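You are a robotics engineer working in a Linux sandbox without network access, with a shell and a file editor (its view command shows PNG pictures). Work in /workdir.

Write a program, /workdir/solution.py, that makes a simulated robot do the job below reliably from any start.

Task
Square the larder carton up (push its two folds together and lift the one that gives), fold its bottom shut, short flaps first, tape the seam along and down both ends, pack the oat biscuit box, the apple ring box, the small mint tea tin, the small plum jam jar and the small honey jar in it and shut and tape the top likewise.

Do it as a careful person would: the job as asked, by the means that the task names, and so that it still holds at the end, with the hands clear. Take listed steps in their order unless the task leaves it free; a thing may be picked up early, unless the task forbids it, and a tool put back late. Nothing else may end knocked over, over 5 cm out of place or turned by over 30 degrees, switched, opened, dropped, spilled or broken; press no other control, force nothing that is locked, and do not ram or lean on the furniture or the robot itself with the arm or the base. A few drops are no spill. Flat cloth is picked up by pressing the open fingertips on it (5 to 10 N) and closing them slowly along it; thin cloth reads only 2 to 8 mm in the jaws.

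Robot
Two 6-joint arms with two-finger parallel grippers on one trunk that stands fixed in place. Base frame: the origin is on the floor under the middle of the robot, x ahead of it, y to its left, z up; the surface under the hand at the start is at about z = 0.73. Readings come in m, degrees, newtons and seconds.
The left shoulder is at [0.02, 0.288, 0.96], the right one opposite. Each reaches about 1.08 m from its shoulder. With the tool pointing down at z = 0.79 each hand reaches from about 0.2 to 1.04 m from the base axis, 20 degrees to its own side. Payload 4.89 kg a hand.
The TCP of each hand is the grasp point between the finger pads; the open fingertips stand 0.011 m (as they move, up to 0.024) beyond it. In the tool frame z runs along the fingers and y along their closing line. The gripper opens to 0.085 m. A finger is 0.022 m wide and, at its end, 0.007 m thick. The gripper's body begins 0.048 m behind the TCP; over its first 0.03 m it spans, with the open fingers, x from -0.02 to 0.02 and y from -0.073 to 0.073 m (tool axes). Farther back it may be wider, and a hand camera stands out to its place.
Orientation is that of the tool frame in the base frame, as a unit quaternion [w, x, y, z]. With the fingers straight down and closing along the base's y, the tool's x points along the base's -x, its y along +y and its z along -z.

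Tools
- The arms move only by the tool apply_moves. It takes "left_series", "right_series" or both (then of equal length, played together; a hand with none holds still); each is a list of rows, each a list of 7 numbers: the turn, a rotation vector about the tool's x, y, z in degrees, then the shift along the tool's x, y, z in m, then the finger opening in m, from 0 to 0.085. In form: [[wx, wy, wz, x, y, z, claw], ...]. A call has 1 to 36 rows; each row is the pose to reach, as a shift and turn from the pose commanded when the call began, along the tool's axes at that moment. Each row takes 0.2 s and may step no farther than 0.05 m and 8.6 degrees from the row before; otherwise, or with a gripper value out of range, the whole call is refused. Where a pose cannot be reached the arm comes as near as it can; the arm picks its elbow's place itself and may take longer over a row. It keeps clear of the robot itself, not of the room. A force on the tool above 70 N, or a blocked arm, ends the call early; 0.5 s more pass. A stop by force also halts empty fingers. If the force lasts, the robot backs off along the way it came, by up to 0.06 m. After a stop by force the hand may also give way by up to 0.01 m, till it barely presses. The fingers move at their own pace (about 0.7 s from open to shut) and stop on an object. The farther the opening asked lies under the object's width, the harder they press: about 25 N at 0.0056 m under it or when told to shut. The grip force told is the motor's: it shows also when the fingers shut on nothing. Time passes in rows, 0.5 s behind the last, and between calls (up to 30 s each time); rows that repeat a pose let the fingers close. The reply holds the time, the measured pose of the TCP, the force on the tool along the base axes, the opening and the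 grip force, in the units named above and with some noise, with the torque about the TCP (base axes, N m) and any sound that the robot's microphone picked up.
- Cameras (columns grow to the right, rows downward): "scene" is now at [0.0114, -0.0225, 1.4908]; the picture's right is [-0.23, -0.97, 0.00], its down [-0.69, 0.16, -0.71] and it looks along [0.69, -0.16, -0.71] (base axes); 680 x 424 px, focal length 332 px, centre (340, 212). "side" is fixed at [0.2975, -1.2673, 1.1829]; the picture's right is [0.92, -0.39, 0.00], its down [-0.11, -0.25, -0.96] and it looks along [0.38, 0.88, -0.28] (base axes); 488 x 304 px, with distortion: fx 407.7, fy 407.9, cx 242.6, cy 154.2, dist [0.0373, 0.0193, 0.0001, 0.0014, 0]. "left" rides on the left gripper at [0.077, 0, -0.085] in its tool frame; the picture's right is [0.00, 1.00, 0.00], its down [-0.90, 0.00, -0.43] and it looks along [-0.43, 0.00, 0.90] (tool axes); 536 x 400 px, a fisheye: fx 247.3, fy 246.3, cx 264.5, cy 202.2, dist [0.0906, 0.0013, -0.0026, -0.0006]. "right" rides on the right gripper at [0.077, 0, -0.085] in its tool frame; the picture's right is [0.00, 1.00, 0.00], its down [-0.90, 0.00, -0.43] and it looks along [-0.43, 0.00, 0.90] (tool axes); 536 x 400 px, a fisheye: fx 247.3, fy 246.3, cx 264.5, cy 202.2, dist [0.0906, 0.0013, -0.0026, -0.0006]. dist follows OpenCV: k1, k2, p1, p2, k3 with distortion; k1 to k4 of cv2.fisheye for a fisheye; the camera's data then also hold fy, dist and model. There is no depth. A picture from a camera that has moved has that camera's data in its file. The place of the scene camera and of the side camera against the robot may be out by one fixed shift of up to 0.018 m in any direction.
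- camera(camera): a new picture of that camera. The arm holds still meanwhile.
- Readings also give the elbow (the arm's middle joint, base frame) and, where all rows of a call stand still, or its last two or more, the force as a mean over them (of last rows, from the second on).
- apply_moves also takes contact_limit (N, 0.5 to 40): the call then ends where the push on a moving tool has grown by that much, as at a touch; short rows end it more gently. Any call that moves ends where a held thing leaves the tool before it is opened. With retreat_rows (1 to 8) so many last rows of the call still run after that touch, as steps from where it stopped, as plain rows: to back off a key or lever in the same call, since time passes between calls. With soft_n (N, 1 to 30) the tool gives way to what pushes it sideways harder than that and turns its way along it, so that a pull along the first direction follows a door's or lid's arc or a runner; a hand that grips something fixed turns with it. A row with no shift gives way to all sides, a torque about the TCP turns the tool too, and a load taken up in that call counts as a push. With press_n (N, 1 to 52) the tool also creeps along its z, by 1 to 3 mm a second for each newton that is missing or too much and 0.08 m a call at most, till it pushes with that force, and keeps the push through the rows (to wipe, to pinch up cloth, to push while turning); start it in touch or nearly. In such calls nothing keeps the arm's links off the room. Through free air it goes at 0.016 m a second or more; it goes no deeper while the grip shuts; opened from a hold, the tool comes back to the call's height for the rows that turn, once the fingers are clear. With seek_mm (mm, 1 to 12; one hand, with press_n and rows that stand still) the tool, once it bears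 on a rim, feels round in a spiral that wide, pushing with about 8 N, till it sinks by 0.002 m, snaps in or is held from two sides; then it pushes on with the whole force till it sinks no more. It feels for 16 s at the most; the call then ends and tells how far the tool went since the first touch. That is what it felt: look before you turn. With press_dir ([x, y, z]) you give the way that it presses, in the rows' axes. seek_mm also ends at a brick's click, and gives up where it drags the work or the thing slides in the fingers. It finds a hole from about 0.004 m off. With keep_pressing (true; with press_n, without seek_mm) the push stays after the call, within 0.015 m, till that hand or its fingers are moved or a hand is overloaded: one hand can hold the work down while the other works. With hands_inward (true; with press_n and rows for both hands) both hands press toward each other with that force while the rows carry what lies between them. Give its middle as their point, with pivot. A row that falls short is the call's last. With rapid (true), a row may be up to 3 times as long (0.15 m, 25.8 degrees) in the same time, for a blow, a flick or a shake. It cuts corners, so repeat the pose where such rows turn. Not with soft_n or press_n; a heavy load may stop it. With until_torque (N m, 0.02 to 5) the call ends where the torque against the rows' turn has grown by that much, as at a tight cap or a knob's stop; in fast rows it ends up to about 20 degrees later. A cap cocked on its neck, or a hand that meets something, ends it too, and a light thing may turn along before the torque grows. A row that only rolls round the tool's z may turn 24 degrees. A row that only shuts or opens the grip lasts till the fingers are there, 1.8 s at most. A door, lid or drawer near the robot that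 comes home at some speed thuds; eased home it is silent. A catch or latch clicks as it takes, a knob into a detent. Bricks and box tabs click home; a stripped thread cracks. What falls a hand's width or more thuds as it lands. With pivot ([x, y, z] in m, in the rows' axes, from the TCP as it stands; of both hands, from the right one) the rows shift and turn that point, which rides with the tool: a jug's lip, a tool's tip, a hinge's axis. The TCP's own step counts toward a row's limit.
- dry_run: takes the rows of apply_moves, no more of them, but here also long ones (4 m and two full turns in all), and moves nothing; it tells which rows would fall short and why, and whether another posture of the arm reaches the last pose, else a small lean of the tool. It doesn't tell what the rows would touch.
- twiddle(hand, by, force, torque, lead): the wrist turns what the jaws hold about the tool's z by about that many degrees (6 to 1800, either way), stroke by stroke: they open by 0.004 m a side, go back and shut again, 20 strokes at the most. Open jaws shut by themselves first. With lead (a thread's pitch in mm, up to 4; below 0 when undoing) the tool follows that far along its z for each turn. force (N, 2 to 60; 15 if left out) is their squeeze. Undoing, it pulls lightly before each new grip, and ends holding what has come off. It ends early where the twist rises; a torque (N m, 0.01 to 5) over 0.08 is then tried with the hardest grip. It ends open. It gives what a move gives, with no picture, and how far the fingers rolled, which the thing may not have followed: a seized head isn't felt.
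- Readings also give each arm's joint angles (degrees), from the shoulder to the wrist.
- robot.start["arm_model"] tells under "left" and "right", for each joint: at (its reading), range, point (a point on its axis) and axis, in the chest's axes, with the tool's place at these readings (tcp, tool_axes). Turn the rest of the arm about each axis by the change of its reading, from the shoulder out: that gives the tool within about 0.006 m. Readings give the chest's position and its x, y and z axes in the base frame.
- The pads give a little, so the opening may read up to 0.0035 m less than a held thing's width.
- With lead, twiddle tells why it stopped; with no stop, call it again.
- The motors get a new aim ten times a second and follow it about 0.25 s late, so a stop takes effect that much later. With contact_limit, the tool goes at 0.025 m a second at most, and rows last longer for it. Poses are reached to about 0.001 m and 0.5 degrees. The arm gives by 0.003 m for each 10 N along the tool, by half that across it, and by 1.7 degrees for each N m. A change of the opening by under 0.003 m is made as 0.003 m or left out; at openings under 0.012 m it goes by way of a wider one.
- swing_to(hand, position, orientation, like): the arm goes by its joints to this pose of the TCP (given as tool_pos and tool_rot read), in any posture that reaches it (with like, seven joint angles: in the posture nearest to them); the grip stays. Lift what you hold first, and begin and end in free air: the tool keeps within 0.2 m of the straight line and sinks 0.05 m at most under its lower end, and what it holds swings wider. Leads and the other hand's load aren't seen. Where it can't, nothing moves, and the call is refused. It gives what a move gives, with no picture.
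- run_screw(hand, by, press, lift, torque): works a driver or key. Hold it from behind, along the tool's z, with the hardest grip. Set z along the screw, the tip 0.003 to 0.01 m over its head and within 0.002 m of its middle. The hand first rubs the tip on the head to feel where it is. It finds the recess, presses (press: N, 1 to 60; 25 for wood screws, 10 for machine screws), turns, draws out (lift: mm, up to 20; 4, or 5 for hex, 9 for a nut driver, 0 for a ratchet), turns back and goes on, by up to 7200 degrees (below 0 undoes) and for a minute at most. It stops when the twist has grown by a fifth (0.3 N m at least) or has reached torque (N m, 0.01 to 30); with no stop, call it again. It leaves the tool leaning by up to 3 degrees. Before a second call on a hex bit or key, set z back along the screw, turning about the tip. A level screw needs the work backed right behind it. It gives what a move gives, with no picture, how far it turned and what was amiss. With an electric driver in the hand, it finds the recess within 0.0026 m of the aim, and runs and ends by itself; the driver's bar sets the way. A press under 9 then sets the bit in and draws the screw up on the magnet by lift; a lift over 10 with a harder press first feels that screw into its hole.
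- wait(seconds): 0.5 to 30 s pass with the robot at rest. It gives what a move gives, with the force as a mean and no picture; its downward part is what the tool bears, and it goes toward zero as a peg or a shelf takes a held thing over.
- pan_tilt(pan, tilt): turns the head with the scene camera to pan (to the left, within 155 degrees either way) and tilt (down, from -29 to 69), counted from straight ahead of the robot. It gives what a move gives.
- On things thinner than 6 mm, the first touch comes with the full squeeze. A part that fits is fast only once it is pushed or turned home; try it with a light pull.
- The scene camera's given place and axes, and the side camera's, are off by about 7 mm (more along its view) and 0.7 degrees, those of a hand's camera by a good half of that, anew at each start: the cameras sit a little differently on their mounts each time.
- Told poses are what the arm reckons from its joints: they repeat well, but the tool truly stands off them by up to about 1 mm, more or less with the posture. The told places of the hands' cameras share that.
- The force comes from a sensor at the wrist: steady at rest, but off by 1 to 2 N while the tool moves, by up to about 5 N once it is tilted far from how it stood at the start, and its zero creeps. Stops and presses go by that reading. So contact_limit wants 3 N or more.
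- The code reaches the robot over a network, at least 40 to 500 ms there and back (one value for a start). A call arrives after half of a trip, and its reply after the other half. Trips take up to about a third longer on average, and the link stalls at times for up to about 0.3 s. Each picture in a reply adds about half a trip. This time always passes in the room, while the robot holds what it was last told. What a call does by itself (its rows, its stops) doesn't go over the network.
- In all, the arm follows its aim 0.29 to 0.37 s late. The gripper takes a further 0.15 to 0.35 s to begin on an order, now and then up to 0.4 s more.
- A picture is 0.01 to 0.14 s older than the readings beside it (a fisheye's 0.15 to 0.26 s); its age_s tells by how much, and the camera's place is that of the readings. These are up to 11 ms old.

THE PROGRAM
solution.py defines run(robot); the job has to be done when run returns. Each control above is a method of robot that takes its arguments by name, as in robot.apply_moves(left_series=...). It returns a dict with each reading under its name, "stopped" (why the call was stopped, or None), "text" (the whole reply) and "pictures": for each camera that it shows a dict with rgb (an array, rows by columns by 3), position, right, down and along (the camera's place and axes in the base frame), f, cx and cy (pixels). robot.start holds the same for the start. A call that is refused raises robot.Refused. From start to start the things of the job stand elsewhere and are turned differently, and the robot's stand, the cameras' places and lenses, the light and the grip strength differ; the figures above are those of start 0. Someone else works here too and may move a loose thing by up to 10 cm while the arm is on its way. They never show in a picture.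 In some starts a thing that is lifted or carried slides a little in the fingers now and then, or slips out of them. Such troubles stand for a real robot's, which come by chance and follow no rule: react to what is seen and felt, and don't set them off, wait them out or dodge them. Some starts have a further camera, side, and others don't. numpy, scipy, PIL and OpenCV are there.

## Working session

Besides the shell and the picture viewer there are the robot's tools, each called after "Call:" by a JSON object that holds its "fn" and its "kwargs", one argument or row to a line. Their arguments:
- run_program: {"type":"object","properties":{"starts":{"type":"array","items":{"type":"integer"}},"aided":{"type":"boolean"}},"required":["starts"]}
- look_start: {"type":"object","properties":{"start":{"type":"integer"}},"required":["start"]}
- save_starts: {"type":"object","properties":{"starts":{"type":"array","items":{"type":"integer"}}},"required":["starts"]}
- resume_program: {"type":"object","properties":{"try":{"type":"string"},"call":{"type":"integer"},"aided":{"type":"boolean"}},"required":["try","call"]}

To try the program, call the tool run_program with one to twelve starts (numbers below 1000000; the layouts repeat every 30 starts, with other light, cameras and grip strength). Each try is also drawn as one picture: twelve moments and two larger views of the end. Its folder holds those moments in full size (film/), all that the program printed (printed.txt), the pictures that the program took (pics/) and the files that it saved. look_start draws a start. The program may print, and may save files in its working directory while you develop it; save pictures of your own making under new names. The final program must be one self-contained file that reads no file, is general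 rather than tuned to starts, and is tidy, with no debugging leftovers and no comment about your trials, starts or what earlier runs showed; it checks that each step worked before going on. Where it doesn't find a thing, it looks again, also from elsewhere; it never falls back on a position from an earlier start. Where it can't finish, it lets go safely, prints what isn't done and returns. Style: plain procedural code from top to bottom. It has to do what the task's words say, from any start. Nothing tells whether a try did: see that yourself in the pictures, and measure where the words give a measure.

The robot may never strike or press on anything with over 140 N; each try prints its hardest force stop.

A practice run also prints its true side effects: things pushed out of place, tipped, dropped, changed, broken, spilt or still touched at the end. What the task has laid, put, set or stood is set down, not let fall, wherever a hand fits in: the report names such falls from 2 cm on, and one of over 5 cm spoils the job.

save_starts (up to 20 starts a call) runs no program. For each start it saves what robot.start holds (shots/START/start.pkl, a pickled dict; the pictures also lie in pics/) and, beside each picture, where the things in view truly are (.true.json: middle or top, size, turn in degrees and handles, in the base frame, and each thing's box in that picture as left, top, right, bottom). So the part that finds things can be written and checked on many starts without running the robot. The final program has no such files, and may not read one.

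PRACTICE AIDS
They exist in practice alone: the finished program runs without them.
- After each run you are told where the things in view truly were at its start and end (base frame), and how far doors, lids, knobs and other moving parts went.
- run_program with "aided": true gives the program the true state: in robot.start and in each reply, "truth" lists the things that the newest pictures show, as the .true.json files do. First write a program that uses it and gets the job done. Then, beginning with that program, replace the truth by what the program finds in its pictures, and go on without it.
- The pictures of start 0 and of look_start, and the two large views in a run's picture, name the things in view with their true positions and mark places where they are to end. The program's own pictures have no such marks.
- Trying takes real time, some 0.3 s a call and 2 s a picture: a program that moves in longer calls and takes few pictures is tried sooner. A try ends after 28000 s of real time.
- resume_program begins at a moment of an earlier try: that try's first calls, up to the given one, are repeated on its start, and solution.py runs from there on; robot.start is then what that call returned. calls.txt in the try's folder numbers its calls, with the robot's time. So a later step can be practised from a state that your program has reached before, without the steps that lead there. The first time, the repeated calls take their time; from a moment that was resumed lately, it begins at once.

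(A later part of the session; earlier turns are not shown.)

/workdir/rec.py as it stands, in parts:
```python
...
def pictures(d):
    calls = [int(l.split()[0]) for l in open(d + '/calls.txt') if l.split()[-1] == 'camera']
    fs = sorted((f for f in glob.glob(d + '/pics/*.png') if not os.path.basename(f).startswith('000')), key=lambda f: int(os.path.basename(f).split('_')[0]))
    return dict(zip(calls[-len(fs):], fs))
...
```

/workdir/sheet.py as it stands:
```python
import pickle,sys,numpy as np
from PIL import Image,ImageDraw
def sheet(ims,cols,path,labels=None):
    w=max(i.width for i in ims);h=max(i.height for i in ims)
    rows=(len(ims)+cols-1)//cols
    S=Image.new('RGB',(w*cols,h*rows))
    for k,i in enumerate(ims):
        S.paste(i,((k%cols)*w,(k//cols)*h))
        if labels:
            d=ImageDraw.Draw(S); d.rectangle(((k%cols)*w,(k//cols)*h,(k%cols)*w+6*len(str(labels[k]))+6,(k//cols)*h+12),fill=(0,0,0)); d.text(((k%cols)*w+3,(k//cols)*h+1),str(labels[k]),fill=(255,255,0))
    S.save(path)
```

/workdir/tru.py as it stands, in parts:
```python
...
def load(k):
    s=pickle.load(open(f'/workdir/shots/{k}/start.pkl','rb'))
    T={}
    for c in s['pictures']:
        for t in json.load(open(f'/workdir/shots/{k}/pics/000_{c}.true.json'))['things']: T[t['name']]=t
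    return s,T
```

Call:
{"fn": "run_program", "kwargs": {
  "starts": [132,113,114,115,117,118,119,120,121,122,123,124]
}}

```text
start 132: the program ran to its end; ended at 1268 s after 367 calls; force stops 0; side effects: none; picture: runs/065_start132/film.png
truly, at the start (base frame, m): larder carton middle [0.74, -0.285, 0.732], turned -90.0 degrees; oat biscuit box middle [0.73, -0.061, 0.761], turned -105.0 degrees; larder carton inside top [0.695, -0.285, 0.808], turned -90.0 degrees; apple ring box middle [0.823, -0.062, 0.765], turned -105.0 degrees; small mint tea tin middle [0.757, 0.04, 0.774], turned -105.0 degrees; small plum jam jar middle [0.666, 0.049, 0.771], turned -105.0 degrees; small honey jar middle [0.642, -0.044, 0.771], turned -105.0 degrees; larder carton back bottom flap middle [0.651, -0.435, 0.741], turned to 0.0 degrees (shut 90.0, open 0.0); larder goods board middle [0.741, -0.02, 0.735], turned -105.0 degrees; larder carton right bottom flap middle [0.655, -0.47, 0.734], turned to -0.0 degrees (shut 90.0, open 0.0); larder carton front bottom flap middle [0.651, -0.285, 0.732], turned to 0.0 degrees (shut 90.0, open 0.0); larder carton left bottom flap middle [0.655, -0.25, 0.738], turned to 0.0 degrees (shut 90.0, open 0.0); larder carton back wall middle [0.74, -0.435, 0.741], turned to 178.0 degrees (shut 90.0, open 0.0); larder carton left wall middle [0.74, -0.25, 0.738], turned to 2.0 degrees (shut 90.0, open 0.0); larder carton back top flap middle [0.829, -0.435, 0.741], turned to 0.0 degrees (shut 90.0, open 0.0); larder carton front top flap middle [0.829, -0.285, 0.732], turned to 0.0 degrees (shut 90.0, open 0.0)
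truly, at the end (base frame, m): larder carton middle [0.792, -0.283, 0.782], turned -45.0 degrees; oat biscuit box middle [0.685, -0.323, 0.758], turned 135.0 degrees; larder carton inside top [0.738, -0.338, 0.738], turned -45.0 degrees; apple ring box middle [0.751, -0.402, 0.762], turned 136.0 degrees; small mint tea tin middle [0.766, -0.315, 0.767], turned 46.0 degrees; small plum jam jar middle [0.712, -0.271, 0.768], turned 1.0 degrees; small honey jar middle [0.806, -0.362, 0.768], turned -169.0 degrees
truly, parts that move: larder carton back bottom flap turns from 90 (shut) to 0 (open) degrees: 0 at the start, -9.3 to 90.3 on the way, 90 at the end; larder carton right bottom flap turns from 90 (shut) to 0 (open) degrees: -0 at the start, -0 to 113.4 on the way, 89.7 at the end; larder carton front bottom flap turns from 90 (shut) to 0 (open) degrees: 0 at the start, 0 to 90.3 on the way, 90 at the end; larder carton left bottom flap turns from 90 (shut) to 0 (open) degrees: 0 at the start, 0 to 132.1 on the way, 89.7 at the end; larder carton back wall turns from 90 (shut) to 0 (open) degrees: 178 at the start, 45 to 178 on the way, 90.5 at the end; larder carton left wall turns from 90 (shut) to 0 (open) degrees: 2 at the start, 2 to 135 on the way, 89.5 at the end; larder carton back top flap turns from 90 (shut) to 0 (open) degrees: 0 at the start, -8.6 to 90.3 on the way, 90.2 at the end; larder carton front top flap turns from 90 (shut) to 0 (open) degrees: 0 at the start, -0.4 to 90.3 on the way, 90.3 at the end
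The carton is packed and taped shut.

start 113: the program ran to its end; ended at 1648 s after 440 calls; force stops 0; side effects: none; picture: runs/065_start113/film.png
truly, at the start (base frame, m): larder carton middle [0.812, -0.02, 0.732], turned -98.0 degrees; oat biscuit box middle [0.837, 0.271, 0.761], turned -1.0 degrees; larder carton inside top [0.767, -0.014, 0.808], turned -98.0 degrees; apple ring box middle [0.817, 0.362, 0.765], turned -1.0 degrees; small mint tea tin middle [0.733, 0.274, 0.774], turned -1.0 degrees; small plum jam jar middle [0.745, 0.183, 0.771], turned -1.0 degrees; small honey jar middle [0.841, 0.181, 0.771], turned -1.0 degrees; larder carton back bottom flap middle [0.704, -0.156, 0.741], turned to 0.0 degrees (shut 90.0, open 0.0); larder carton right bottom flap middle [0.703, -0.192, 0.734], turned to -0.0 degrees (shut 90.0, open 0.0); larder carton front bottom flap middle [0.723, -0.008, 0.732], turned to 0.0 degrees (shut 90.0, open 0.0); larder carton back wall middle [0.792, -0.168, 0.741], turned to 178.0 degrees (shut 90.0, open 0.0); larder carton left bottom flap middle [0.732, 0.026, 0.738], turned to 0.0 degrees (shut 90.0, open 0.0); larder carton right wall middle [0.787, -0.203, 0.734], turned to 2.0 degrees (shut 90.0, open 0.0); larder carton left wall middle [0.816, 0.015, 0.738], turned to 2.0 degrees (shut 90.0, open 0.0); larder carton back top flap middle [0.88, -0.18, 0.741], turned to 0.0 degrees (shut 90.0, open 0.0); larder goods board middle [0.795, 0.272, 0.735], turned -1.0 degrees
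truly, at the end (base frame, m): larder carton middle [0.843, -0.085, 0.782], turned -45.0 degrees; oat biscuit box middle [0.737, -0.13, 0.758], turned 136.0 degrees; larder carton inside top [0.789, -0.139, 0.738], turned -45.0 degrees; apple ring box middle [0.798, -0.205, 0.762], turned -43.0 degrees; small mint tea tin middle [0.817, -0.119, 0.767], turned 135.0 degrees; small plum jam jar middle [0.764, -0.077, 0.768], turned 102.0 degrees; small honey jar middle [0.856, -0.164, 0.768], turned -80.0 degrees
truly, parts that move: larder carton back bottom flap turns from 90 (shut) to 0 (open) degrees: 0 at the start, -7.5 to 90.3 on the way, 90 at the end; larder carton right bottom flap turns from 90 (shut) to 0 (open) degrees: -0 at the start, -0 to 113.5 on the way, 89.7 at the end; larder carton front bottom flap turns from 90 (shut) to 0 (open) degrees: 0 at the start, -0.1 to 90.3 on the way, 90 at the end; larder carton back wall turns from 90 (shut) to 0 (open) degrees: 178 at the start, 45 to 178 on the way, 90.9 at the end; larder carton left bottom flap turns from 90 (shut) to 0 (open) degrees: 0 at the start, 0 to 132.5 on the way, 89.7 at the end; larder carton right wall turns from 90 (shut) to 0 (open) degrees: 2 at the start, 2 to 135 on the way, 89.1 at the end; larder carton left wall turns from 90 (shut) to 0 (open) degrees: 2 at the start, 2 to 135 on the way, 89.1 at the end; larder carton back top flap turns from 90 (shut) to 0 (open) degrees: 0 at the start, -7.5 to 90.3 on the way, 90.2 at the end
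square the carton up: the carton had to be pushed clear of its neighbours first
pack the mint tea tin: the mint tea tin is not in the jaws
The carton is packed and taped shut.

start 114: the program ran to its end; ended at 1277 s after 362 calls; force stops 0; side effects: none; picture: runs/065_start114/film.png
truly, at the start (base frame, m): larder carton middle [0.79, -0.285, 0.732], turned -90.0 degrees; oat biscuit box middle [0.854, 0.096, 0.761], turned 53.0 degrees; larder carton inside top [0.745, -0.285, 0.808], turned -90.0 degrees; apple ring box middle [0.769, 0.133, 0.765], turned 53.0 degrees; small mint tea tin middle [0.792, 0.013, 0.774], turned 53.0 degrees; small plum jam jar middle [0.872, -0.03, 0.771], turned 53.0 degrees; small honey jar middle [0.93, 0.047, 0.771], turned 53.0 degrees; larder carton left bottom flap middle [0.705, -0.25, 0.738], turned to 0.0 degrees (shut 90.0, open 0.0); larder carton front bottom flap middle [0.701, -0.285, 0.732], turned to 0.0 degrees (shut 90.0, open 0.0); larder carton back bottom flap middle [0.701, -0.435, 0.741], turned to 0.0 degrees (shut 90.0, open 0.0); larder carton left wall middle [0.79, -0.25, 0.738], turned to 2.0 degrees (shut 90.0, open 0.0); larder carton back wall middle [0.79, -0.435, 0.741], turned to 178.0 degrees (shut 90.0, open 0.0); larder carton left top flap middle [0.875, -0.25, 0.738], turned to 0.0 degrees (shut 90.0, open 0.0); larder carton front top flap middle [0.879, -0.285, 0.732], turned to 0.0 degrees (shut 90.0, open 0.0); larder goods board middle [0.829, 0.063, 0.735], turned 53.0 degrees; larder carton back top flap middle [0.879, -0.435, 0.741], turned to 0.0 degrees (shut 90.0, open 0.0)
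truly, at the end (base frame, m): larder carton middle [0.843, -0.234, 0.782], turned -45.0 degrees; oat biscuit box middle [0.735, -0.274, 0.758], turned 134.0 degrees; larder carton inside top [0.788, -0.288, 0.738], turned -45.0 degrees; apple ring box middle [0.8, -0.353, 0.762], turned -46.0 degrees; small mint tea tin middle [0.815, -0.265, 0.767], turned -135.0 degrees; small plum jam jar middle [0.761, -0.221, 0.768], turned 169.0 degrees; small honey jar middle [0.857, -0.314, 0.768], turned -12.0 degrees
truly, parts that move: larder carton left bottom flap turns from 90 (shut) to 0 (open) degrees: 0 at the start, 0 to 128.3 on the way, 89.7 at the end; larder carton front bottom flap turns from 90 (shut) to 0 (open) degrees: 0 at the start, 0 to 90.3 on the way, 90 at the end; larder carton back bottom flap turns from 90 (shut) to 0 (open) degrees: 0 at the start, -7.4 to 90.3 on the way, 90 at the end; larder carton left wall turns from 90 (shut) to 0 (open) degrees: 2 at the start, 2 to 135 on the way, 89.7 at the end; larder carton back wall turns from 90 (shut) to 0 (open) degrees: 178 at the start, 45 to 178 on the way, 90.3 at the end; larder carton left top flap turns from 90 (shut) to 0 (open) degrees: 0 at the start, 0 to 112.5 on the way, 90 at the end; larder carton front top flap turns from 90 (shut) to 0 (open) degrees: 0 at the start, 0 to 90.3 on the way, 90.3 at the end; larder carton back top flap turns from 90 (shut) to 0 (open) degrees: 0 at the start, -7.2 to 90.3 on the way, 90.3 at the end
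The carton is packed and taped shut.

start 115: the program ran to its end; ended at 1432 s after 394 calls; force stops 0; side effects: none; picture: runs/065_start115/film.png
truly, at the start (base frame, m): larder carton middle [0.709, -0.201, 0.732], turned -85.0 degrees; oat biscuit box middle [0.861, 0.087, 0.761], turned -14.0 degrees; larder carton inside top [0.665, -0.205, 0.808], turned -85.0 degrees; apple ring box middle [0.862, 0.179, 0.765], turned -14.0 degrees; small mint tea tin middle [0.76, 0.112, 0.774], turned -14.0 degrees; small plum jam jar middle [0.751, 0.022, 0.771], turned -14.0 degrees; small honey jar middle [0.844, -0.002, 0.771], turned -14.0 degrees; larder carton back bottom flap middle [0.635, -0.359, 0.741], turned to 0.0 degrees (shut 90.0, open 0.0); larder carton right bottom flap middle [0.642, -0.393, 0.734], turned to -0.0 degrees (shut 90.0, open 0.0); larder carton front bottom flap middle [0.621, -0.21, 0.732], turned to 0.1 degrees (shut 90.0, open 0.0); larder carton back wall middle [0.723, -0.351, 0.741], turned to 178.0 degrees (shut 90.0, open 0.0); larder carton left bottom flap middle [0.621, -0.174, 0.738], turned to 0.0 degrees (shut 90.0, open 0.0); larder carton right wall middle [0.727, -0.386, 0.734], turned to 2.0 degrees (shut 90.0, open 0.0); larder carton left wall middle [0.706, -0.166, 0.738], turned to 2.0 degrees (shut 90.0, open 0.0); larder carton back top flap middle [0.812, -0.342, 0.741], turned to 0.0 degrees (shut 90.0, open 0.0); larder carton right top flap middle [0.811, -0.377, 0.734], turned to -0.0 degrees (shut 90.0, open 0.0)
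truly, at the end (base frame, m): larder carton middle [0.745, -0.216, 0.782], turned -45.0 degrees; oat biscuit box middle [0.636, -0.255, 0.758], turned 134.0 degrees; larder carton inside top [0.691, -0.27, 0.738], turned -45.0 degrees; apple ring box middle [0.705, -0.335, 0.762], turned -47.0 degrees; small mint tea tin middle [0.717, -0.249, 0.767], turned -135.0 degrees; small plum jam jar middle [0.668, -0.201, 0.768], turned 91.0 degrees; small honey jar middle [0.757, -0.296, 0.768], turned -76.0 degrees
truly, parts that move: larder carton back bottom flap turns from 90 (shut) to 0 (open) degrees: 0 at the start, -9 to 90.3 on the way, 90 at the end; larder carton right bottom flap turns from 90 (shut) to 0 (open) degrees: -0 at the start, -0 to 131 on the way, 89.7 at the end; larder carton front bottom flap turns from 90 (shut) to 0 (open) degrees: 0.1 at the start, 0.1 to 90.3 on the way, 90 at the end; larder carton back wall turns from 90 (shut) to 0 (open) degrees: 178 at the start, 45 to 178 on the way, 90.8 at the end; larder carton left bottom flap turns from 90 (shut) to 0 (open) degrees: 0 at the start, 0 to 113 on the way, 89.7 at the end; larder carton right wall turns from 90 (shut) to 0 (open) degrees: 2 at the start, 2 to 135 on the way, 89.2 at the end; larder carton left wall turns from 90 (shut) to 0 (open) degrees: 2 at the start, 2 to 135 on the way, 89.2 at the end; larder carton back top flap turns from 90 (shut) to 0 (open) degrees: 0 at the start, -8.1 to 90.3 on the way, 90.2 at the end
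pack the apple ring box: the apple ring box is not in the jaws
The carton is packed and taped shut.

start 117: the program ran to its end; ended at 1369 s after 399 calls; force stops 0; side effects: none; picture: runs/065_start117/film.png
truly, at the start (base frame, m): larder carton middle [0.775, -0.19, 0.732], turned -81.0 degrees; oat biscuit box middle [0.921, 0.118, 0.761], turned -14.0 degrees; larder carton inside top [0.732, -0.198, 0.808], turned -81.0 degrees; apple ring box middle [0.921, 0.211, 0.765], turned -14.0 degrees; small mint tea tin middle [0.82, 0.143, 0.774], turned -14.0 degrees; small plum jam jar middle [0.812, 0.052, 0.771], turned -14.0 degrees; small honey jar middle [0.905, 0.029, 0.771], turned -14.0 degrees; larder carton back bottom flap middle [0.713, -0.353, 0.741], turned to 0.0 degrees (shut 90.0, open 0.0); larder carton right bottom flap middle [0.722, -0.387, 0.734], turned to -0.0 degrees (shut 90.0, open 0.0); larder carton front bottom flap middle [0.688, -0.205, 0.732], turned to 0.0 degrees (shut 90.0, open 0.0); larder carton back wall middle [0.8, -0.338, 0.741], turned to 178.0 degrees (shut 90.0, open 0.0); larder carton left bottom flap middle [0.686, -0.17, 0.738], turned to 0.0 degrees (shut 90.0, open 0.0); larder carton right wall middle [0.806, -0.373, 0.734], turned to 2.0 degrees (shut 90.0, open 0.0); larder carton left wall middle [0.77, -0.156, 0.738], turned to 2.0 degrees (shut 90.0, open 0.0)
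truly, at the end (base frame, m): larder carton middle [0.831, -0.171, 0.782], turned -45.0 degrees; oat biscuit box middle [0.723, -0.212, 0.758], turned 135.0 degrees; larder carton inside top [0.776, -0.225, 0.738], turned -45.0 degrees; apple ring box middle [0.791, -0.289, 0.762], turned -47.0 degrees; small mint tea tin middle [0.8, -0.203, 0.767], turned -134.0 degrees; small plum jam jar middle [0.755, -0.152, 0.768], turned 92.0 degrees; small honey jar middle [0.846, -0.254, 0.768], turned -75.0 degrees
truly, parts that move: larder carton back bottom flap turns from 90 (shut) to 0 (open) degrees: 0 at the start, -6.3 to 90.3 on the way, 90 at the end; larder carton right bottom flap turns from 90 (shut) to 0 (open) degrees: -0 at the start, -0 to 119.6 on the way, 89.7 at the end; larder carton front bottom flap turns from 90 (shut) to 0 (open) degrees: 0 at the start, 0 to 90.3 on the way, 90 at the end; larder carton back wall turns from 90 (shut) to 0 (open) degrees: 178 at the start, 45 to 178 on the way, 91.2 at the end; larder carton left bottom flap turns from 90 (shut) to 0 (open) degrees: 0 at the start, 0 to 118 on the way, 89.7 at the end; larder carton right wall turns from 90 (shut) to 0 (open) degrees: 2 at the start, 2 to 135 on the way, 88.8 at the end; larder carton left wall turns from 90 (shut) to 0 (open) degrees: 2 at the start, 2 to 135 on the way, 88.8 at the end; larder carton back top flap turns from 90 (shut) to 0 (open) degrees: 0 at the start, -6.1 to 90.3 on the way, 90.3 at the end
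The carton is packed and taped shut.

start 118: the program ran to its end; ended at 1308 s after 362 calls; force stops 0; side effects: none; picture: runs/065_start118/film.png
truly, at the start (base frame, m): larder carton middle [0.706, -0.169, 0.732], turned -30.0 degrees; oat biscuit box middle [0.575, 0.062, 0.761], turned -53.0 degrees; larder carton inside top [0.684, -0.208, 0.808], turned -30.0 degrees; apple ring box middle [0.634, 0.133, 0.765], turned -53.0 degrees; small mint tea tin middle [0.513, 0.145, 0.774], turned -53.0 degrees; small plum jam jar middle [0.449, 0.08, 0.771], turned -53.0 degrees; small honey jar middle [0.507, 0.003, 0.771], turned -53.0 degrees; larder carton back bottom flap middle [0.792, -0.321, 0.741], turned to 0.0 degrees (shut 90.0, open 0.0); larder carton front bottom flap middle [0.662, -0.246, 0.732], turned to 0.0 degrees (shut 90.0, open 0.0); larder goods board middle [0.55, 0.095, 0.735], turned -53.0 degrees; larder carton left bottom flap middle [0.633, -0.225, 0.738], turned to 0.0 degrees (shut 90.0, open 0.0); larder carton right bottom flap middle [0.824, -0.335, 0.734], turned to -0.0 degrees (shut 90.0, open 0.0); larder carton back wall middle [0.836, -0.243, 0.741], turned to 178.0 degrees (shut 90.0, open 0.0); larder carton left wall middle [0.675, -0.151, 0.738], turned to 2.0 degrees (shut 90.0, open 0.0); larder carton right wall middle [0.866, -0.261, 0.734], turned to 2.0 degrees (shut 90.0, open 0.0); larder carton back top flap middle [0.88, -0.166, 0.741], turned to 0.0 degrees (shut 90.0, open 0.0)
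truly, at the end (base frame, m): larder carton middle [0.679, -0.307, 0.782], turned 135.0 degrees; oat biscuit box middle [0.678, -0.238, 0.758], turned 135.0 degrees; larder carton inside top [0.733, -0.253, 0.738], turned 135.0 degrees; apple ring box middle [0.747, -0.318, 0.762], turned -47.0 degrees; small mint tea tin middle [0.758, -0.228, 0.767], turned 45.0 degrees; small plum jam jar middle [0.705, -0.185, 0.768], turned 35.0 degrees; small honey jar middle [0.8, -0.279, 0.768], turned -124.0 degrees
truly, parts that move: larder carton back bottom flap turns from 90 (shut) to 0 (open) degrees: 0 at the start, -11.9 to 90.3 on the way, 90 at the end; larder carton front bottom flap turns from 90 (shut) to 0 (open) degrees: 0 at the start, 0 to 90.3 on the way, 90 at the end; larder carton left bottom flap turns from 90 (shut) to 0 (open) degrees: 0 at the start, 0 to 123.5 on the way, 89.7 at the end; larder carton right bottom flap turns from 90 (shut) to 0 (open) degrees: -0 at the start, -0 to 116.1 on the way, 89.7 at the end; larder carton back wall turns from 90 (shut) to 0 (open) degrees: 178 at the start, 45 to 178 on the way, 90.7 at the end; larder carton left wall turns from 90 (shut) to 0 (open) degrees: 2 at the start, 2 to 135 on the way, 89.3 at the end; larder carton right wall turns from 90 (shut) to 0 (open) degrees: 2 at the start, 2 to 135 on the way, 89.3 at the end; larder carton back top flap turns from 90 (shut) to 0 (open) degrees: 0 at the start, -0.1 to 90.3 on the way, 90.3 at the end
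The carton is packed and taped shut.

start 119: the program ran to its end; ended at 1351 s after 399 calls; force stops 0; side effects: none; picture: runs/065_start119/film.png
truly, at the start (base frame, m): oat biscuit box middle [0.793, 0.101, 0.761], turned -132.0 degrees; larder carton inside top [0.802, -0.177, 0.808], turned -109.0 degrees; apple ring box middle [0.875, 0.057, 0.765], turned -132.0 degrees; small mint tea tin middle [0.862, 0.178, 0.774], turned -132.0 degrees; small plum jam jar middle [0.786, 0.228, 0.771], turned -132.0 degrees; small honey jar middle [0.722, 0.156, 0.771], turned -132.0 degrees; larder carton back bottom flap middle [0.712, -0.304, 0.741], turned to 0.0 degrees (shut 90.0, open 0.0); larder carton right bottom flap middle [0.704, -0.339, 0.734], turned to -0.0 degrees (shut 90.0, open 0.0); larder carton back wall middle [0.796, -0.333, 0.741], turned to 178.0 degrees (shut 90.0, open 0.0); larder carton front bottom flap middle [0.76, -0.162, 0.732], turned to 0.0 degrees (shut 90.0, open 0.0); larder carton right wall middle [0.784, -0.366, 0.734], turned to 2.0 degrees (shut 90.0, open 0.0); larder carton left bottom flap middle [0.775, -0.13, 0.738], turned to 0.0 degrees (shut 90.0, open 0.0); larder carton left wall middle [0.855, -0.158, 0.738], turned to 2.0 degrees (shut 90.0, open 0.0); larder carton back top flap middle [0.88, -0.362, 0.741], turned to 0.0 degrees (shut 90.0, open 0.0); larder carton right top flap middle [0.865, -0.394, 0.734], turned to -0.0 degrees (shut 90.0, open 0.0); larder carton front top flap middle [0.928, -0.22, 0.732], turned to 0.0 degrees (shut 90.0, open 0.0)
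truly, at the end (base frame, m): larder carton middle [0.838, -0.137, 0.782], turned -45.0 degrees; oat biscuit box middle [0.732, -0.178, 0.758], turned -46.0 degrees; larder carton inside top [0.784, -0.192, 0.738], turned -45.0 degrees; apple ring box middle [0.796, -0.256, 0.762], turned 132.0 degrees; small mint tea tin middle [0.811, -0.167, 0.767], turned -45.0 degrees; small plum jam jar middle [0.761, -0.121, 0.768], turned -28.0 degrees; small honey jar middle [0.853, -0.22, 0.768], turned 151.0 degrees
truly, parts that move: larder carton back bottom flap turns from 90 (shut) to 0 (open) degrees: 0 at the start, -7.6 to 90.3 on the way, 90 at the end; larder carton right bottom flap turns from 90 (shut) to 0 (open) degrees: -0 at the start, -0 to 118.5 on the way, 89.7 at the end; larder carton back wall turns from 90 (shut) to 0 (open) degrees: 178 at the start, 45 to 178 on the way, 90.7 at the end; larder carton front bottom flap turns from 90 (shut) to 0 (open) degrees: 0 at the start, -0.5 to 90.3 on the way, 90 at the end; larder carton right wall turns from 90 (shut) to 0 (open) degrees: 2 at the start, 2 to 135 on the way, 89.3 at the end; larder carton left bottom flap turns from 90 (shut) to 0 (open) degrees: 0 at the start, 0 to 117.8 on the way, 89.7 at the end; larder carton left wall turns from 90 (shut) to 0 (open) degrees: 2 at the start, 2 to 135 on the way, 89.3 at the end; larder carton back top flap turns from 90 (shut) to 0 (open) degrees: 0 at the start, -7.5 to 90.3 on the way, 90.2 at the end
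pack the mint tea tin: it slipped out of the fingers
The carton is packed and taped shut.

start 120: the program ran to its end; ended at 1323 s after 380 calls; force stops 0; side effects: none; picture: runs/065_start120/film.png
truly, at the start (base frame, m): larder carton middle [0.722, -0.264, 0.732], turned -80.0 degrees; oat biscuit box middle [0.826, 0.016, 0.761], turned -95.0 degrees; larder carton inside top [0.678, -0.271, 0.808], turned -80.0 degrees; apple ring box middle [0.918, 0.03, 0.765], turned -95.0 degrees; small mint tea tin middle [0.835, 0.12, 0.774], turned -95.0 degrees; small plum jam jar middle [0.744, 0.114, 0.771], turned -95.0 degrees; small honey jar middle [0.736, 0.018, 0.771], turned -95.0 degrees; larder carton front bottom flap middle [0.635, -0.279, 0.732], turned to 0.0 degrees (shut 90.0, open 0.0); larder carton left bottom flap middle [0.632, -0.244, 0.738], turned to 0.0 degrees (shut 90.0, open 0.0); larder carton back bottom flap middle [0.661, -0.427, 0.741], turned to 0.0 degrees (shut 90.0, open 0.0); larder carton left wall middle [0.716, -0.229, 0.738], turned to 2.0 degrees (shut 90.0, open 0.0); larder carton right bottom flap middle [0.671, -0.461, 0.734], turned to -0.0 degrees (shut 90.0, open 0.0); larder carton back wall middle [0.749, -0.411, 0.741], turned to 178.0 degrees (shut 90.0, open 0.0); larder carton right wall middle [0.755, -0.446, 0.734], turned to 2.0 degrees (shut 90.0, open 0.0); larder carton left top flap middle [0.799, -0.214, 0.738], turned to 0.0 degrees (shut 90.0, open 0.0); larder carton front top flap middle [0.809, -0.248, 0.732], turned to 0.0 degrees (shut 90.0, open 0.0)
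truly, at the end (base frame, m): larder carton middle [0.782, -0.213, 0.782], turned -45.0 degrees; oat biscuit box middle [0.672, -0.249, 0.758], turned -45.0 degrees; larder carton inside top [0.728, -0.267, 0.738], turned -45.0 degrees; apple ring box middle [0.744, -0.331, 0.762], turned -46.0 degrees; small mint tea tin middle [0.753, -0.239, 0.767], turned 136.0 degrees; small plum jam jar middle [0.701, -0.195, 0.768], turned 12.0 degrees; small honey jar middle [0.8, -0.292, 0.768], turned -168.0 degrees
truly, parts that move: larder carton front bottom flap turns from 90 (shut) to 0 (open) degrees: 0 at the start, 0 to 90.3 on the way, 90 at the end; larder carton left bottom flap turns from 90 (shut) to 0 (open) degrees: 0 at the start, 0 to 118.1 on the way, 89.7 at the end; larder carton back bottom flap turns from 90 (shut) to 0 (open) degrees: 0 at the start, -8.5 to 90.3 on the way, 90 at the end; larder carton left wall turns from 90 (shut) to 0 (open) degrees: 2 at the start, 2 to 135 on the way, 89.6 at the end; larder carton right bottom flap turns from 90 (shut) to 0 (open) degrees: -0 at the start, -0 to 123.2 on the way, 89.7 at the end; larder carton back wall turns from 90 (shut) to 0 (open) degrees: 178 at the start, 45 to 178 on the way, 90.4 at the end; larder carton right wall turns from 90 (shut) to 0 (open) degrees: 2 at the start, 2 to 135 on the way, 89.6 at the end; larder carton left top flap turns from 90 (shut) to 0 (open) degrees: 0 at the start, 0 to 113.2 on the way, 90 at the end
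The carton is packed and taped shut.

start 121: the program ran to its end; ended at 1526 s after 427 calls; force stops 0; side effects: lp gun on the floor; picture: runs/065_start121/film.png
truly, at the start (base frame, m): larder carton middle [0.833, -0.198, 0.732], turned -103.0 degrees; oat biscuit box middle [0.837, 0.207, 0.761], turned -139.0 degrees; larder carton inside top [0.789, -0.188, 0.808], turned -103.0 degrees; apple ring box middle [0.913, 0.154, 0.765], turned -139.0 degrees; small mint tea tin middle [0.916, 0.276, 0.774], turned -139.0 degrees; small plum jam jar middle [0.846, 0.334, 0.771], turned -139.0 degrees; small honey jar middle [0.774, 0.271, 0.771], turned -139.0 degrees; larder carton back bottom flap middle [0.712, -0.324, 0.741], turned to 0.0 degrees (shut 90.0, open 0.0); larder carton front bottom flap middle [0.746, -0.178, 0.732], turned to 0.0 degrees (shut 90.0, open 0.0); larder carton left bottom flap middle [0.758, -0.145, 0.738], turned to 0.0 degrees (shut 90.0, open 0.0); larder carton right bottom flap middle [0.708, -0.359, 0.734], turned to -0.0 degrees (shut 90.0, open 0.0); larder carton back wall middle [0.799, -0.344, 0.741], turned to 178.0 degrees (shut 90.0, open 0.0); larder carton left wall middle [0.841, -0.164, 0.738], turned to 2.0 degrees (shut 90.0, open 0.0); larder carton right wall middle [0.791, -0.379, 0.734], turned to 2.0 degrees (shut 90.0, open 0.0); larder carton back top flap middle [0.885, -0.364, 0.741], turned to 0.0 degrees (shut 90.0, open 0.0); larder carton front top flap middle [0.919, -0.218, 0.732], turned to 0.0 degrees (shut 90.0, open 0.0)
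truly, at the end (base frame, m): larder carton middle [0.896, -0.089, 0.782], turned -46.0 degrees; oat biscuit box middle [0.787, -0.127, 0.758], turned -47.0 degrees; larder carton inside top [0.84, -0.142, 0.738], turned -46.0 degrees; apple ring box middle [0.849, -0.204, 0.762], turned 135.0 degrees; small mint tea tin middle [0.867, -0.12, 0.767], turned 43.0 degrees; small plum jam jar middle [0.815, -0.075, 0.768], turned -35.0 degrees; small honey jar middle [0.906, -0.166, 0.768], turned 143.0 degrees
truly, parts that move: larder carton back bottom flap turns from 90 (shut) to 0 (open) degrees: 0 at the start, -4.8 to 90.3 on the way, 90 at the end; larder carton front bottom flap turns from 90 (shut) to 0 (open) degrees: 0 at the start, -1.5 to 90.3 on the way, 90 at the end; larder carton left bottom flap turns from 90 (shut) to 0 (open) degrees: 0 at the start, 0 to 116.9 on the way, 89.7 at the end; larder carton right bottom flap turns from 90 (shut) to 0 (open) degrees: -0 at the start, -0 to 118.1 on the way, 89.7 at the end; larder carton back wall turns from 90 (shut) to 0 (open) degrees: 178 at the start, 45 to 178 on the way, 90.3 at the end; larder carton left wall turns from 90 (shut) to 0 (open) degrees: 2 at the start, 2 to 135 on the way, 89.7 at the end; larder carton right wall turns from 90 (shut) to 0 (open) degrees: 2 at the start, 2 to 135 on the way, 89.7 at the end; larder carton back top flap turns from 90 (shut) to 0 (open) degrees: 0 at the start, -4.4 to 90.3 on the way, 52.4 at the end
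tape the top: it slipped out of the fingers
tape the top: the tape gun is not to be seen
tape the top: the tape gun is not to be seen
tape the top: the tape gun is not to be seen
Not done: tape the top

start 122: the program ran to its end; ended at 1419 s after 386 calls; force stops 0; side effects: none; picture: runs/065_start122/film.png
truly, at the start (base frame, m): larder carton middle [0.769, -0.195, 0.732], turned -85.0 degrees; oat biscuit box middle [0.866, 0.141, 0.761], turned 29.0 degrees; larder carton inside top [0.725, -0.199, 0.808], turned -85.0 degrees; apple ring box middle [0.803, 0.21, 0.765], turned 29.0 degrees; small mint tea tin middle [0.774, 0.092, 0.774], turned 29.0 degrees; small plum jam jar middle [0.83, 0.019, 0.771], turned 29.0 degrees; small honey jar middle [0.914, 0.065, 0.771], turned 29.0 degrees; larder carton back bottom flap middle [0.695, -0.352, 0.741], turned to 0.0 degrees (shut 90.0, open 0.0); larder carton right bottom flap middle [0.702, -0.387, 0.734], turned to -0.0 degrees (shut 90.0, open 0.0); larder carton back wall middle [0.783, -0.344, 0.741], turned to 178.0 degrees (shut 90.0, open 0.0); larder carton front bottom flap middle [0.681, -0.203, 0.732], turned to 0.0 degrees (shut 90.0, open 0.0); larder carton right wall middle [0.786, -0.379, 0.734], turned to 2.0 degrees (shut 90.0, open 0.0); larder carton left bottom flap middle [0.682, -0.167, 0.738], turned to 0.0 degrees (shut 90.0, open 0.0); larder carton left wall middle [0.766, -0.16, 0.738], turned to 2.0 degrees (shut 90.0, open 0.0); larder carton back top flap middle [0.872, -0.336, 0.741], turned to 0.0 degrees (shut 90.0, open 0.0)
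truly, at the end (base frame, m): larder carton middle [0.83, -0.19, 0.782], turned -45.0 degrees; oat biscuit box middle [0.718, -0.23, 0.758], turned 136.0 degrees; larder carton inside top [0.776, -0.245, 0.738], turned -45.0 degrees; apple ring box middle [0.792, -0.31, 0.762], turned -45.0 degrees; small mint tea tin middle [0.803, -0.218, 0.767], turned -134.0 degrees; small plum jam jar middle [0.75, -0.175, 0.768], turned 150.0 degrees; small honey jar middle [0.847, -0.268, 0.768], turned -45.0 degrees
truly, parts that move: larder carton back bottom flap turns from 90 (shut) to 0 (open) degrees: 0 at the start, -4.9 to 90.3 on the way, 90 at the end; larder carton right bottom flap turns from 90 (shut) to 0 (open) degrees: -0 at the start, -0 to 121.3 on the way, 89.7 at the end; larder carton back wall turns from 90 (shut) to 0 (open) degrees: 178 at the start, 45 to 178 on the way, 90.2 at the end; larder carton front bottom flap turns from 90 (shut) to 0 (open) degrees: 0 at the start, 0 to 90.3 on the way, 90 at the end; larder carton right wall turns from 90 (shut) to 0 (open) degrees: 2 at the start, 2 to 135 on the way, 89.8 at the end; larder carton left bottom flap turns from 90 (shut) to 0 (open) degrees: 0 at the start, 0 to 117.3 on the way, 89.7 at the end; larder carton left wall turns from 90 (shut) to 0 (open) degrees: 2 at the start, 2 to 135 on the way, 89.8 at the end; larder carton back top flap turns from 90 (shut) to 0 (open) degrees: 0 at the start, -5 to 90.3 on the way, 90.2 at the end
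fold the bottom shut: edge of a long flap: the push is -0 N
The carton is packed and taped shut.

start 123: the program ran to its end; ended at 1730 s after 458 calls; force stops 0; side effects: none; picture: runs/065_start123/film.png
truly, at the start (base frame, m): larder carton middle [0.866, -0.16, 0.732], turned -99.0 degrees; oat biscuit box middle [0.899, 0.199, 0.761], turned 124.0 degrees; larder carton inside top [0.822, -0.153, 0.808], turned -99.0 degrees; apple ring box middle [0.836, 0.13, 0.765], turned 124.0 degrees; small mint tea tin middle [0.957, 0.112, 0.774], turned 124.0 degrees; small plum jam jar middle [1.024, 0.174, 0.771], turned 124.0 degrees; small honey jar middle [0.97, 0.254, 0.771], turned 124.0 degrees; larder carton back bottom flap middle [0.754, -0.294, 0.741], turned to 0.0 degrees (shut 90.0, open 0.0); larder carton right bottom flap middle [0.752, -0.329, 0.734], turned to -0.0 degrees (shut 90.0, open 0.0); larder carton back wall middle [0.842, -0.308, 0.741], turned to 178.0 degrees (shut 90.0, open 0.0); larder carton front bottom flap middle [0.778, -0.146, 0.732], turned to 0.0 degrees (shut 90.0, open 0.0); larder goods board middle [0.922, 0.164, 0.735], turned 124.0 degrees; larder carton left bottom flap middle [0.787, -0.112, 0.738], turned to 0.0 degrees (shut 90.0, open 0.0); larder carton back top flap middle [0.929, -0.323, 0.741], turned to 0.0 degrees (shut 90.0, open 0.0)
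truly, at the end (base frame, m): larder carton middle [0.884, -0.102, 0.782], turned -46.0 degrees; oat biscuit box middle [0.775, -0.14, 0.758], turned -46.0 degrees; larder carton inside top [0.829, -0.156, 0.738], turned -46.0 degrees; apple ring box middle [0.841, -0.218, 0.762], turned 131.0 degrees; small mint tea tin middle [0.855, -0.131, 0.767], turned 134.0 degrees; small plum jam jar middle [0.805, -0.085, 0.768], turned -131.0 degrees; small honey jar middle [0.901, -0.18, 0.768], turned 48.0 degrees
truly, parts that move: larder carton back bottom flap turns from 90 (shut) to 0 (open) degrees: 0 at the start, -8 to 90.3 on the way, 90 at the end; larder carton right bottom flap turns from 90 (shut) to 0 (open) degrees: -0 at the start, -0 to 115.8 on the way, 89.7 at the end; larder carton back wall turns from 90 (shut) to 0 (open) degrees: 178 at the start, 45 to 178 on the way, 90.6 at the end; larder carton front bottom flap turns from 90 (shut) to 0 (open) degrees: 0 at the start, -1.5 to 90.3 on the way, 90 at the end; larder carton left bottom flap turns from 90 (shut) to 0 (open) degrees: 0 at the start, 0 to 116.9 on the way, 89.7 at the end; larder carton back top flap turns from 90 (shut) to 0 (open) degrees: 0 at the start, -7.7 to 90.3 on the way, 90.3 at the end; larder carton left wall turns from 90 (shut) to 0 (open) degrees: 2 at the start, 2 to 135 on the way, 89.4 at the end; larder carton front top flap turns from 90 (shut) to 0 (open) degrees: 0 at the start, 0 to 90.3 on the way, 90.3 at the end
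The carton is packed and taped shut.

start 124: the program ran to its end; ended at 1361 s after 379 calls; force stops 0; side effects: none; picture: runs/065_start124/film.png
truly, at the start (base frame, m): larder carton middle [0.662, -0.151, 0.732], turned -100.0 degrees; oat biscuit box middle [0.805, 0.152, 0.761], turned 103.0 degrees; larder carton inside top [0.618, -0.143, 0.808], turned -100.0 degrees; apple ring box middle [0.722, 0.111, 0.765], turned 103.0 degrees; small mint tea tin middle [0.828, 0.05, 0.774], turned 103.0 degrees; small plum jam jar middle [0.912, 0.084, 0.771], turned 103.0 degrees; small honey jar middle [0.891, 0.177, 0.771], turned 103.0 degrees; larder carton back bottom flap middle [0.549, -0.283, 0.741], turned to 0.0 degrees (shut 90.0, open 0.0); larder carton right bottom flap middle [0.547, -0.319, 0.734], turned to -0.0 degrees (shut 90.0, open 0.0); larder carton back wall middle [0.637, -0.299, 0.741], turned to 178.0 degrees (shut 90.0, open 0.0); larder carton front bottom flap middle [0.575, -0.136, 0.732], turned to 0.0 degrees (shut 90.0, open 0.0); larder carton left bottom flap middle [0.585, -0.102, 0.738], turned to 0.0 degrees (shut 90.0, open 0.0); larder carton back top flap middle [0.724, -0.314, 0.741], turned to 0.0 degrees (shut 90.0, open 0.0); larder carton left wall middle [0.668, -0.116, 0.738], turned to 2.0 degrees (shut 90.0, open 0.0); larder carton front top flap middle [0.75, -0.166, 0.732], turned to 0.0 degrees (shut 90.0, open 0.0); larder goods board middle [0.814, 0.111, 0.735], turned 103.0 degrees
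truly, at the end (base frame, m): larder carton middle [0.682, -0.112, 0.782], turned -45.0 degrees; oat biscuit box middle [0.574, -0.152, 0.758], turned 135.0 degrees; larder carton inside top [0.628, -0.166, 0.738], turned -45.0 degrees; apple ring box middle [0.644, -0.231, 0.762], turned -47.0 degrees; small mint tea tin middle [0.652, -0.141, 0.767], turned -45.0 degrees; small plum jam jar middle [0.602, -0.097, 0.768], turned -149.0 degrees; small honey jar middle [0.699, -0.19, 0.768], turned 12.0 degrees
truly, parts that move: larder carton back bottom flap turns from 90 (shut) to 0 (open) degrees: 0 at the start, -4.4 to 90.3 on the way, 90 at the end; larder carton right bottom flap turns from 90 (shut) to 0 (open) degrees: -0 at the start, -0 to 113 on the way, 89.7 at the end; larder carton back wall turns from 90 (shut) to 0 (open) degrees: 178 at the start, 45 to 178 on the way, 90.6 at the end; larder carton front bottom flap turns from 90 (shut) to 0 (open) degrees: 0 at the start, 0 to 90.3 on the way, 90 at the end; larder carton left bottom flap turns from 90 (shut) to 0 (open) degrees: 0 at the start, 0 to 130.7 on the way, 89.7 at the end; larder carton back top flap turns from 90 (shut) to 0 (open) degrees: 0 at the start, -3.8 to 90.3 on the way, 90.2 at the end; larder carton left wall turns from 90 (shut) to 0 (open) degrees: 2 at the start, 2 to 135 on the way, 89.4 at the end; larder carton front top flap turns from 90 (shut) to 0 (open) degrees: 0 at the start, 0 to 90.3 on the way, 90.3 at the end
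The carton is packed and taped shut.
```

```bash
cd /workdir; d=runs/065_start121; tail -48 $d/calls.txt | tr '\n' ';' | cut -c1-1500; echo; ls $d/pics/*.png | tail -22 | xargs -n1 basename | tr '\n' ' '; ls $d/film; python - <<'E'
import rec, json, numpy as np
from PIL import Image
from sheet import sheet
d='runs/065_start121'
P=sorted(rec.pictures(d).items())[-20:-8]
ims=[Image.open(f).resize((402,280)) for n,f in P]
L=[f"{n} {f.split('/')[-1]} {np.round(json.load(open(f[:-4]+'.json'))['position'],2)}" for n,f in P]
sheet(ims,3,'/tmp/v.png',L)
E
```

```text
380 1368.3 s camera;381 1372.5 s pan_tilt;382 1372.6 s camera;383 1376.9 s pan_tilt;384 1377.1 s camera;385 1381.2 s pan_tilt;386 1381.3 s camera;387 1389.5 s apply_moves;388 1389.7 s camera;389 1397.4 s apply_moves;390 1404.3 s apply_moves;391 1409.2 s apply_moves;392 1411.0 s apply_moves;393 1416.3 s apply_moves;394 1416.5 s camera;395 1421.6 s apply_moves;396 1421.8 s camera;397 1429.8 s apply_moves;398 1431.2 s apply_moves;399 1438.2 s apply_moves;400 1438.6 s camera;401 1442.8 s pan_tilt;402 1443.0 s camera;403 1447.3 s pan_tilt;404 1447.5 s camera;405 1451.5 s pan_tilt;406 1451.7 s camera;407 1459.7 s apply_moves;408 1459.8 s camera;409 1467.7 s apply_moves;410 1474.6 s apply_moves;411 1476.0 s apply_moves;412 1480.9 s apply_moves;413 1482.7 s apply_moves;414 1488.0 s apply_moves;415 1488.2 s camera;416 1493.3 s apply_moves;417 1493.5 s camera;418 1501.6 s apply_moves;419 1503.0 s apply_moves;420 1509.9 s apply_moves;421 1510.1 s camera;422 1515.1 s pan_tilt;423 1515.3 s camera;424 1520.7 s pan_tilt;425 1520.9 s camera;426 1525.5 s pan_tilt;427 1525.7 s camera;

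410_right.png 422_right.png 429_right.png 431_right.png 434_scene.png 436_scene.png 438_scene.png 440_scene.png 442_right.png 448_right.png 450_right.png 454_scene.png 456_scene.png 458_scene.png 460_scene.png 462_right.png 469_right.png 471_right.png 475_scene.png 477_scene.png 479_scene.png 481_scene.png 00_0s.png
01_40s.png
02_123s.png
03_218s.png
04_374s.png
05_587s.png
06_892s.png
07_1056s.png
08_1313s.png
09_1381s.png
10_1515s.png
11_1526s.png
```

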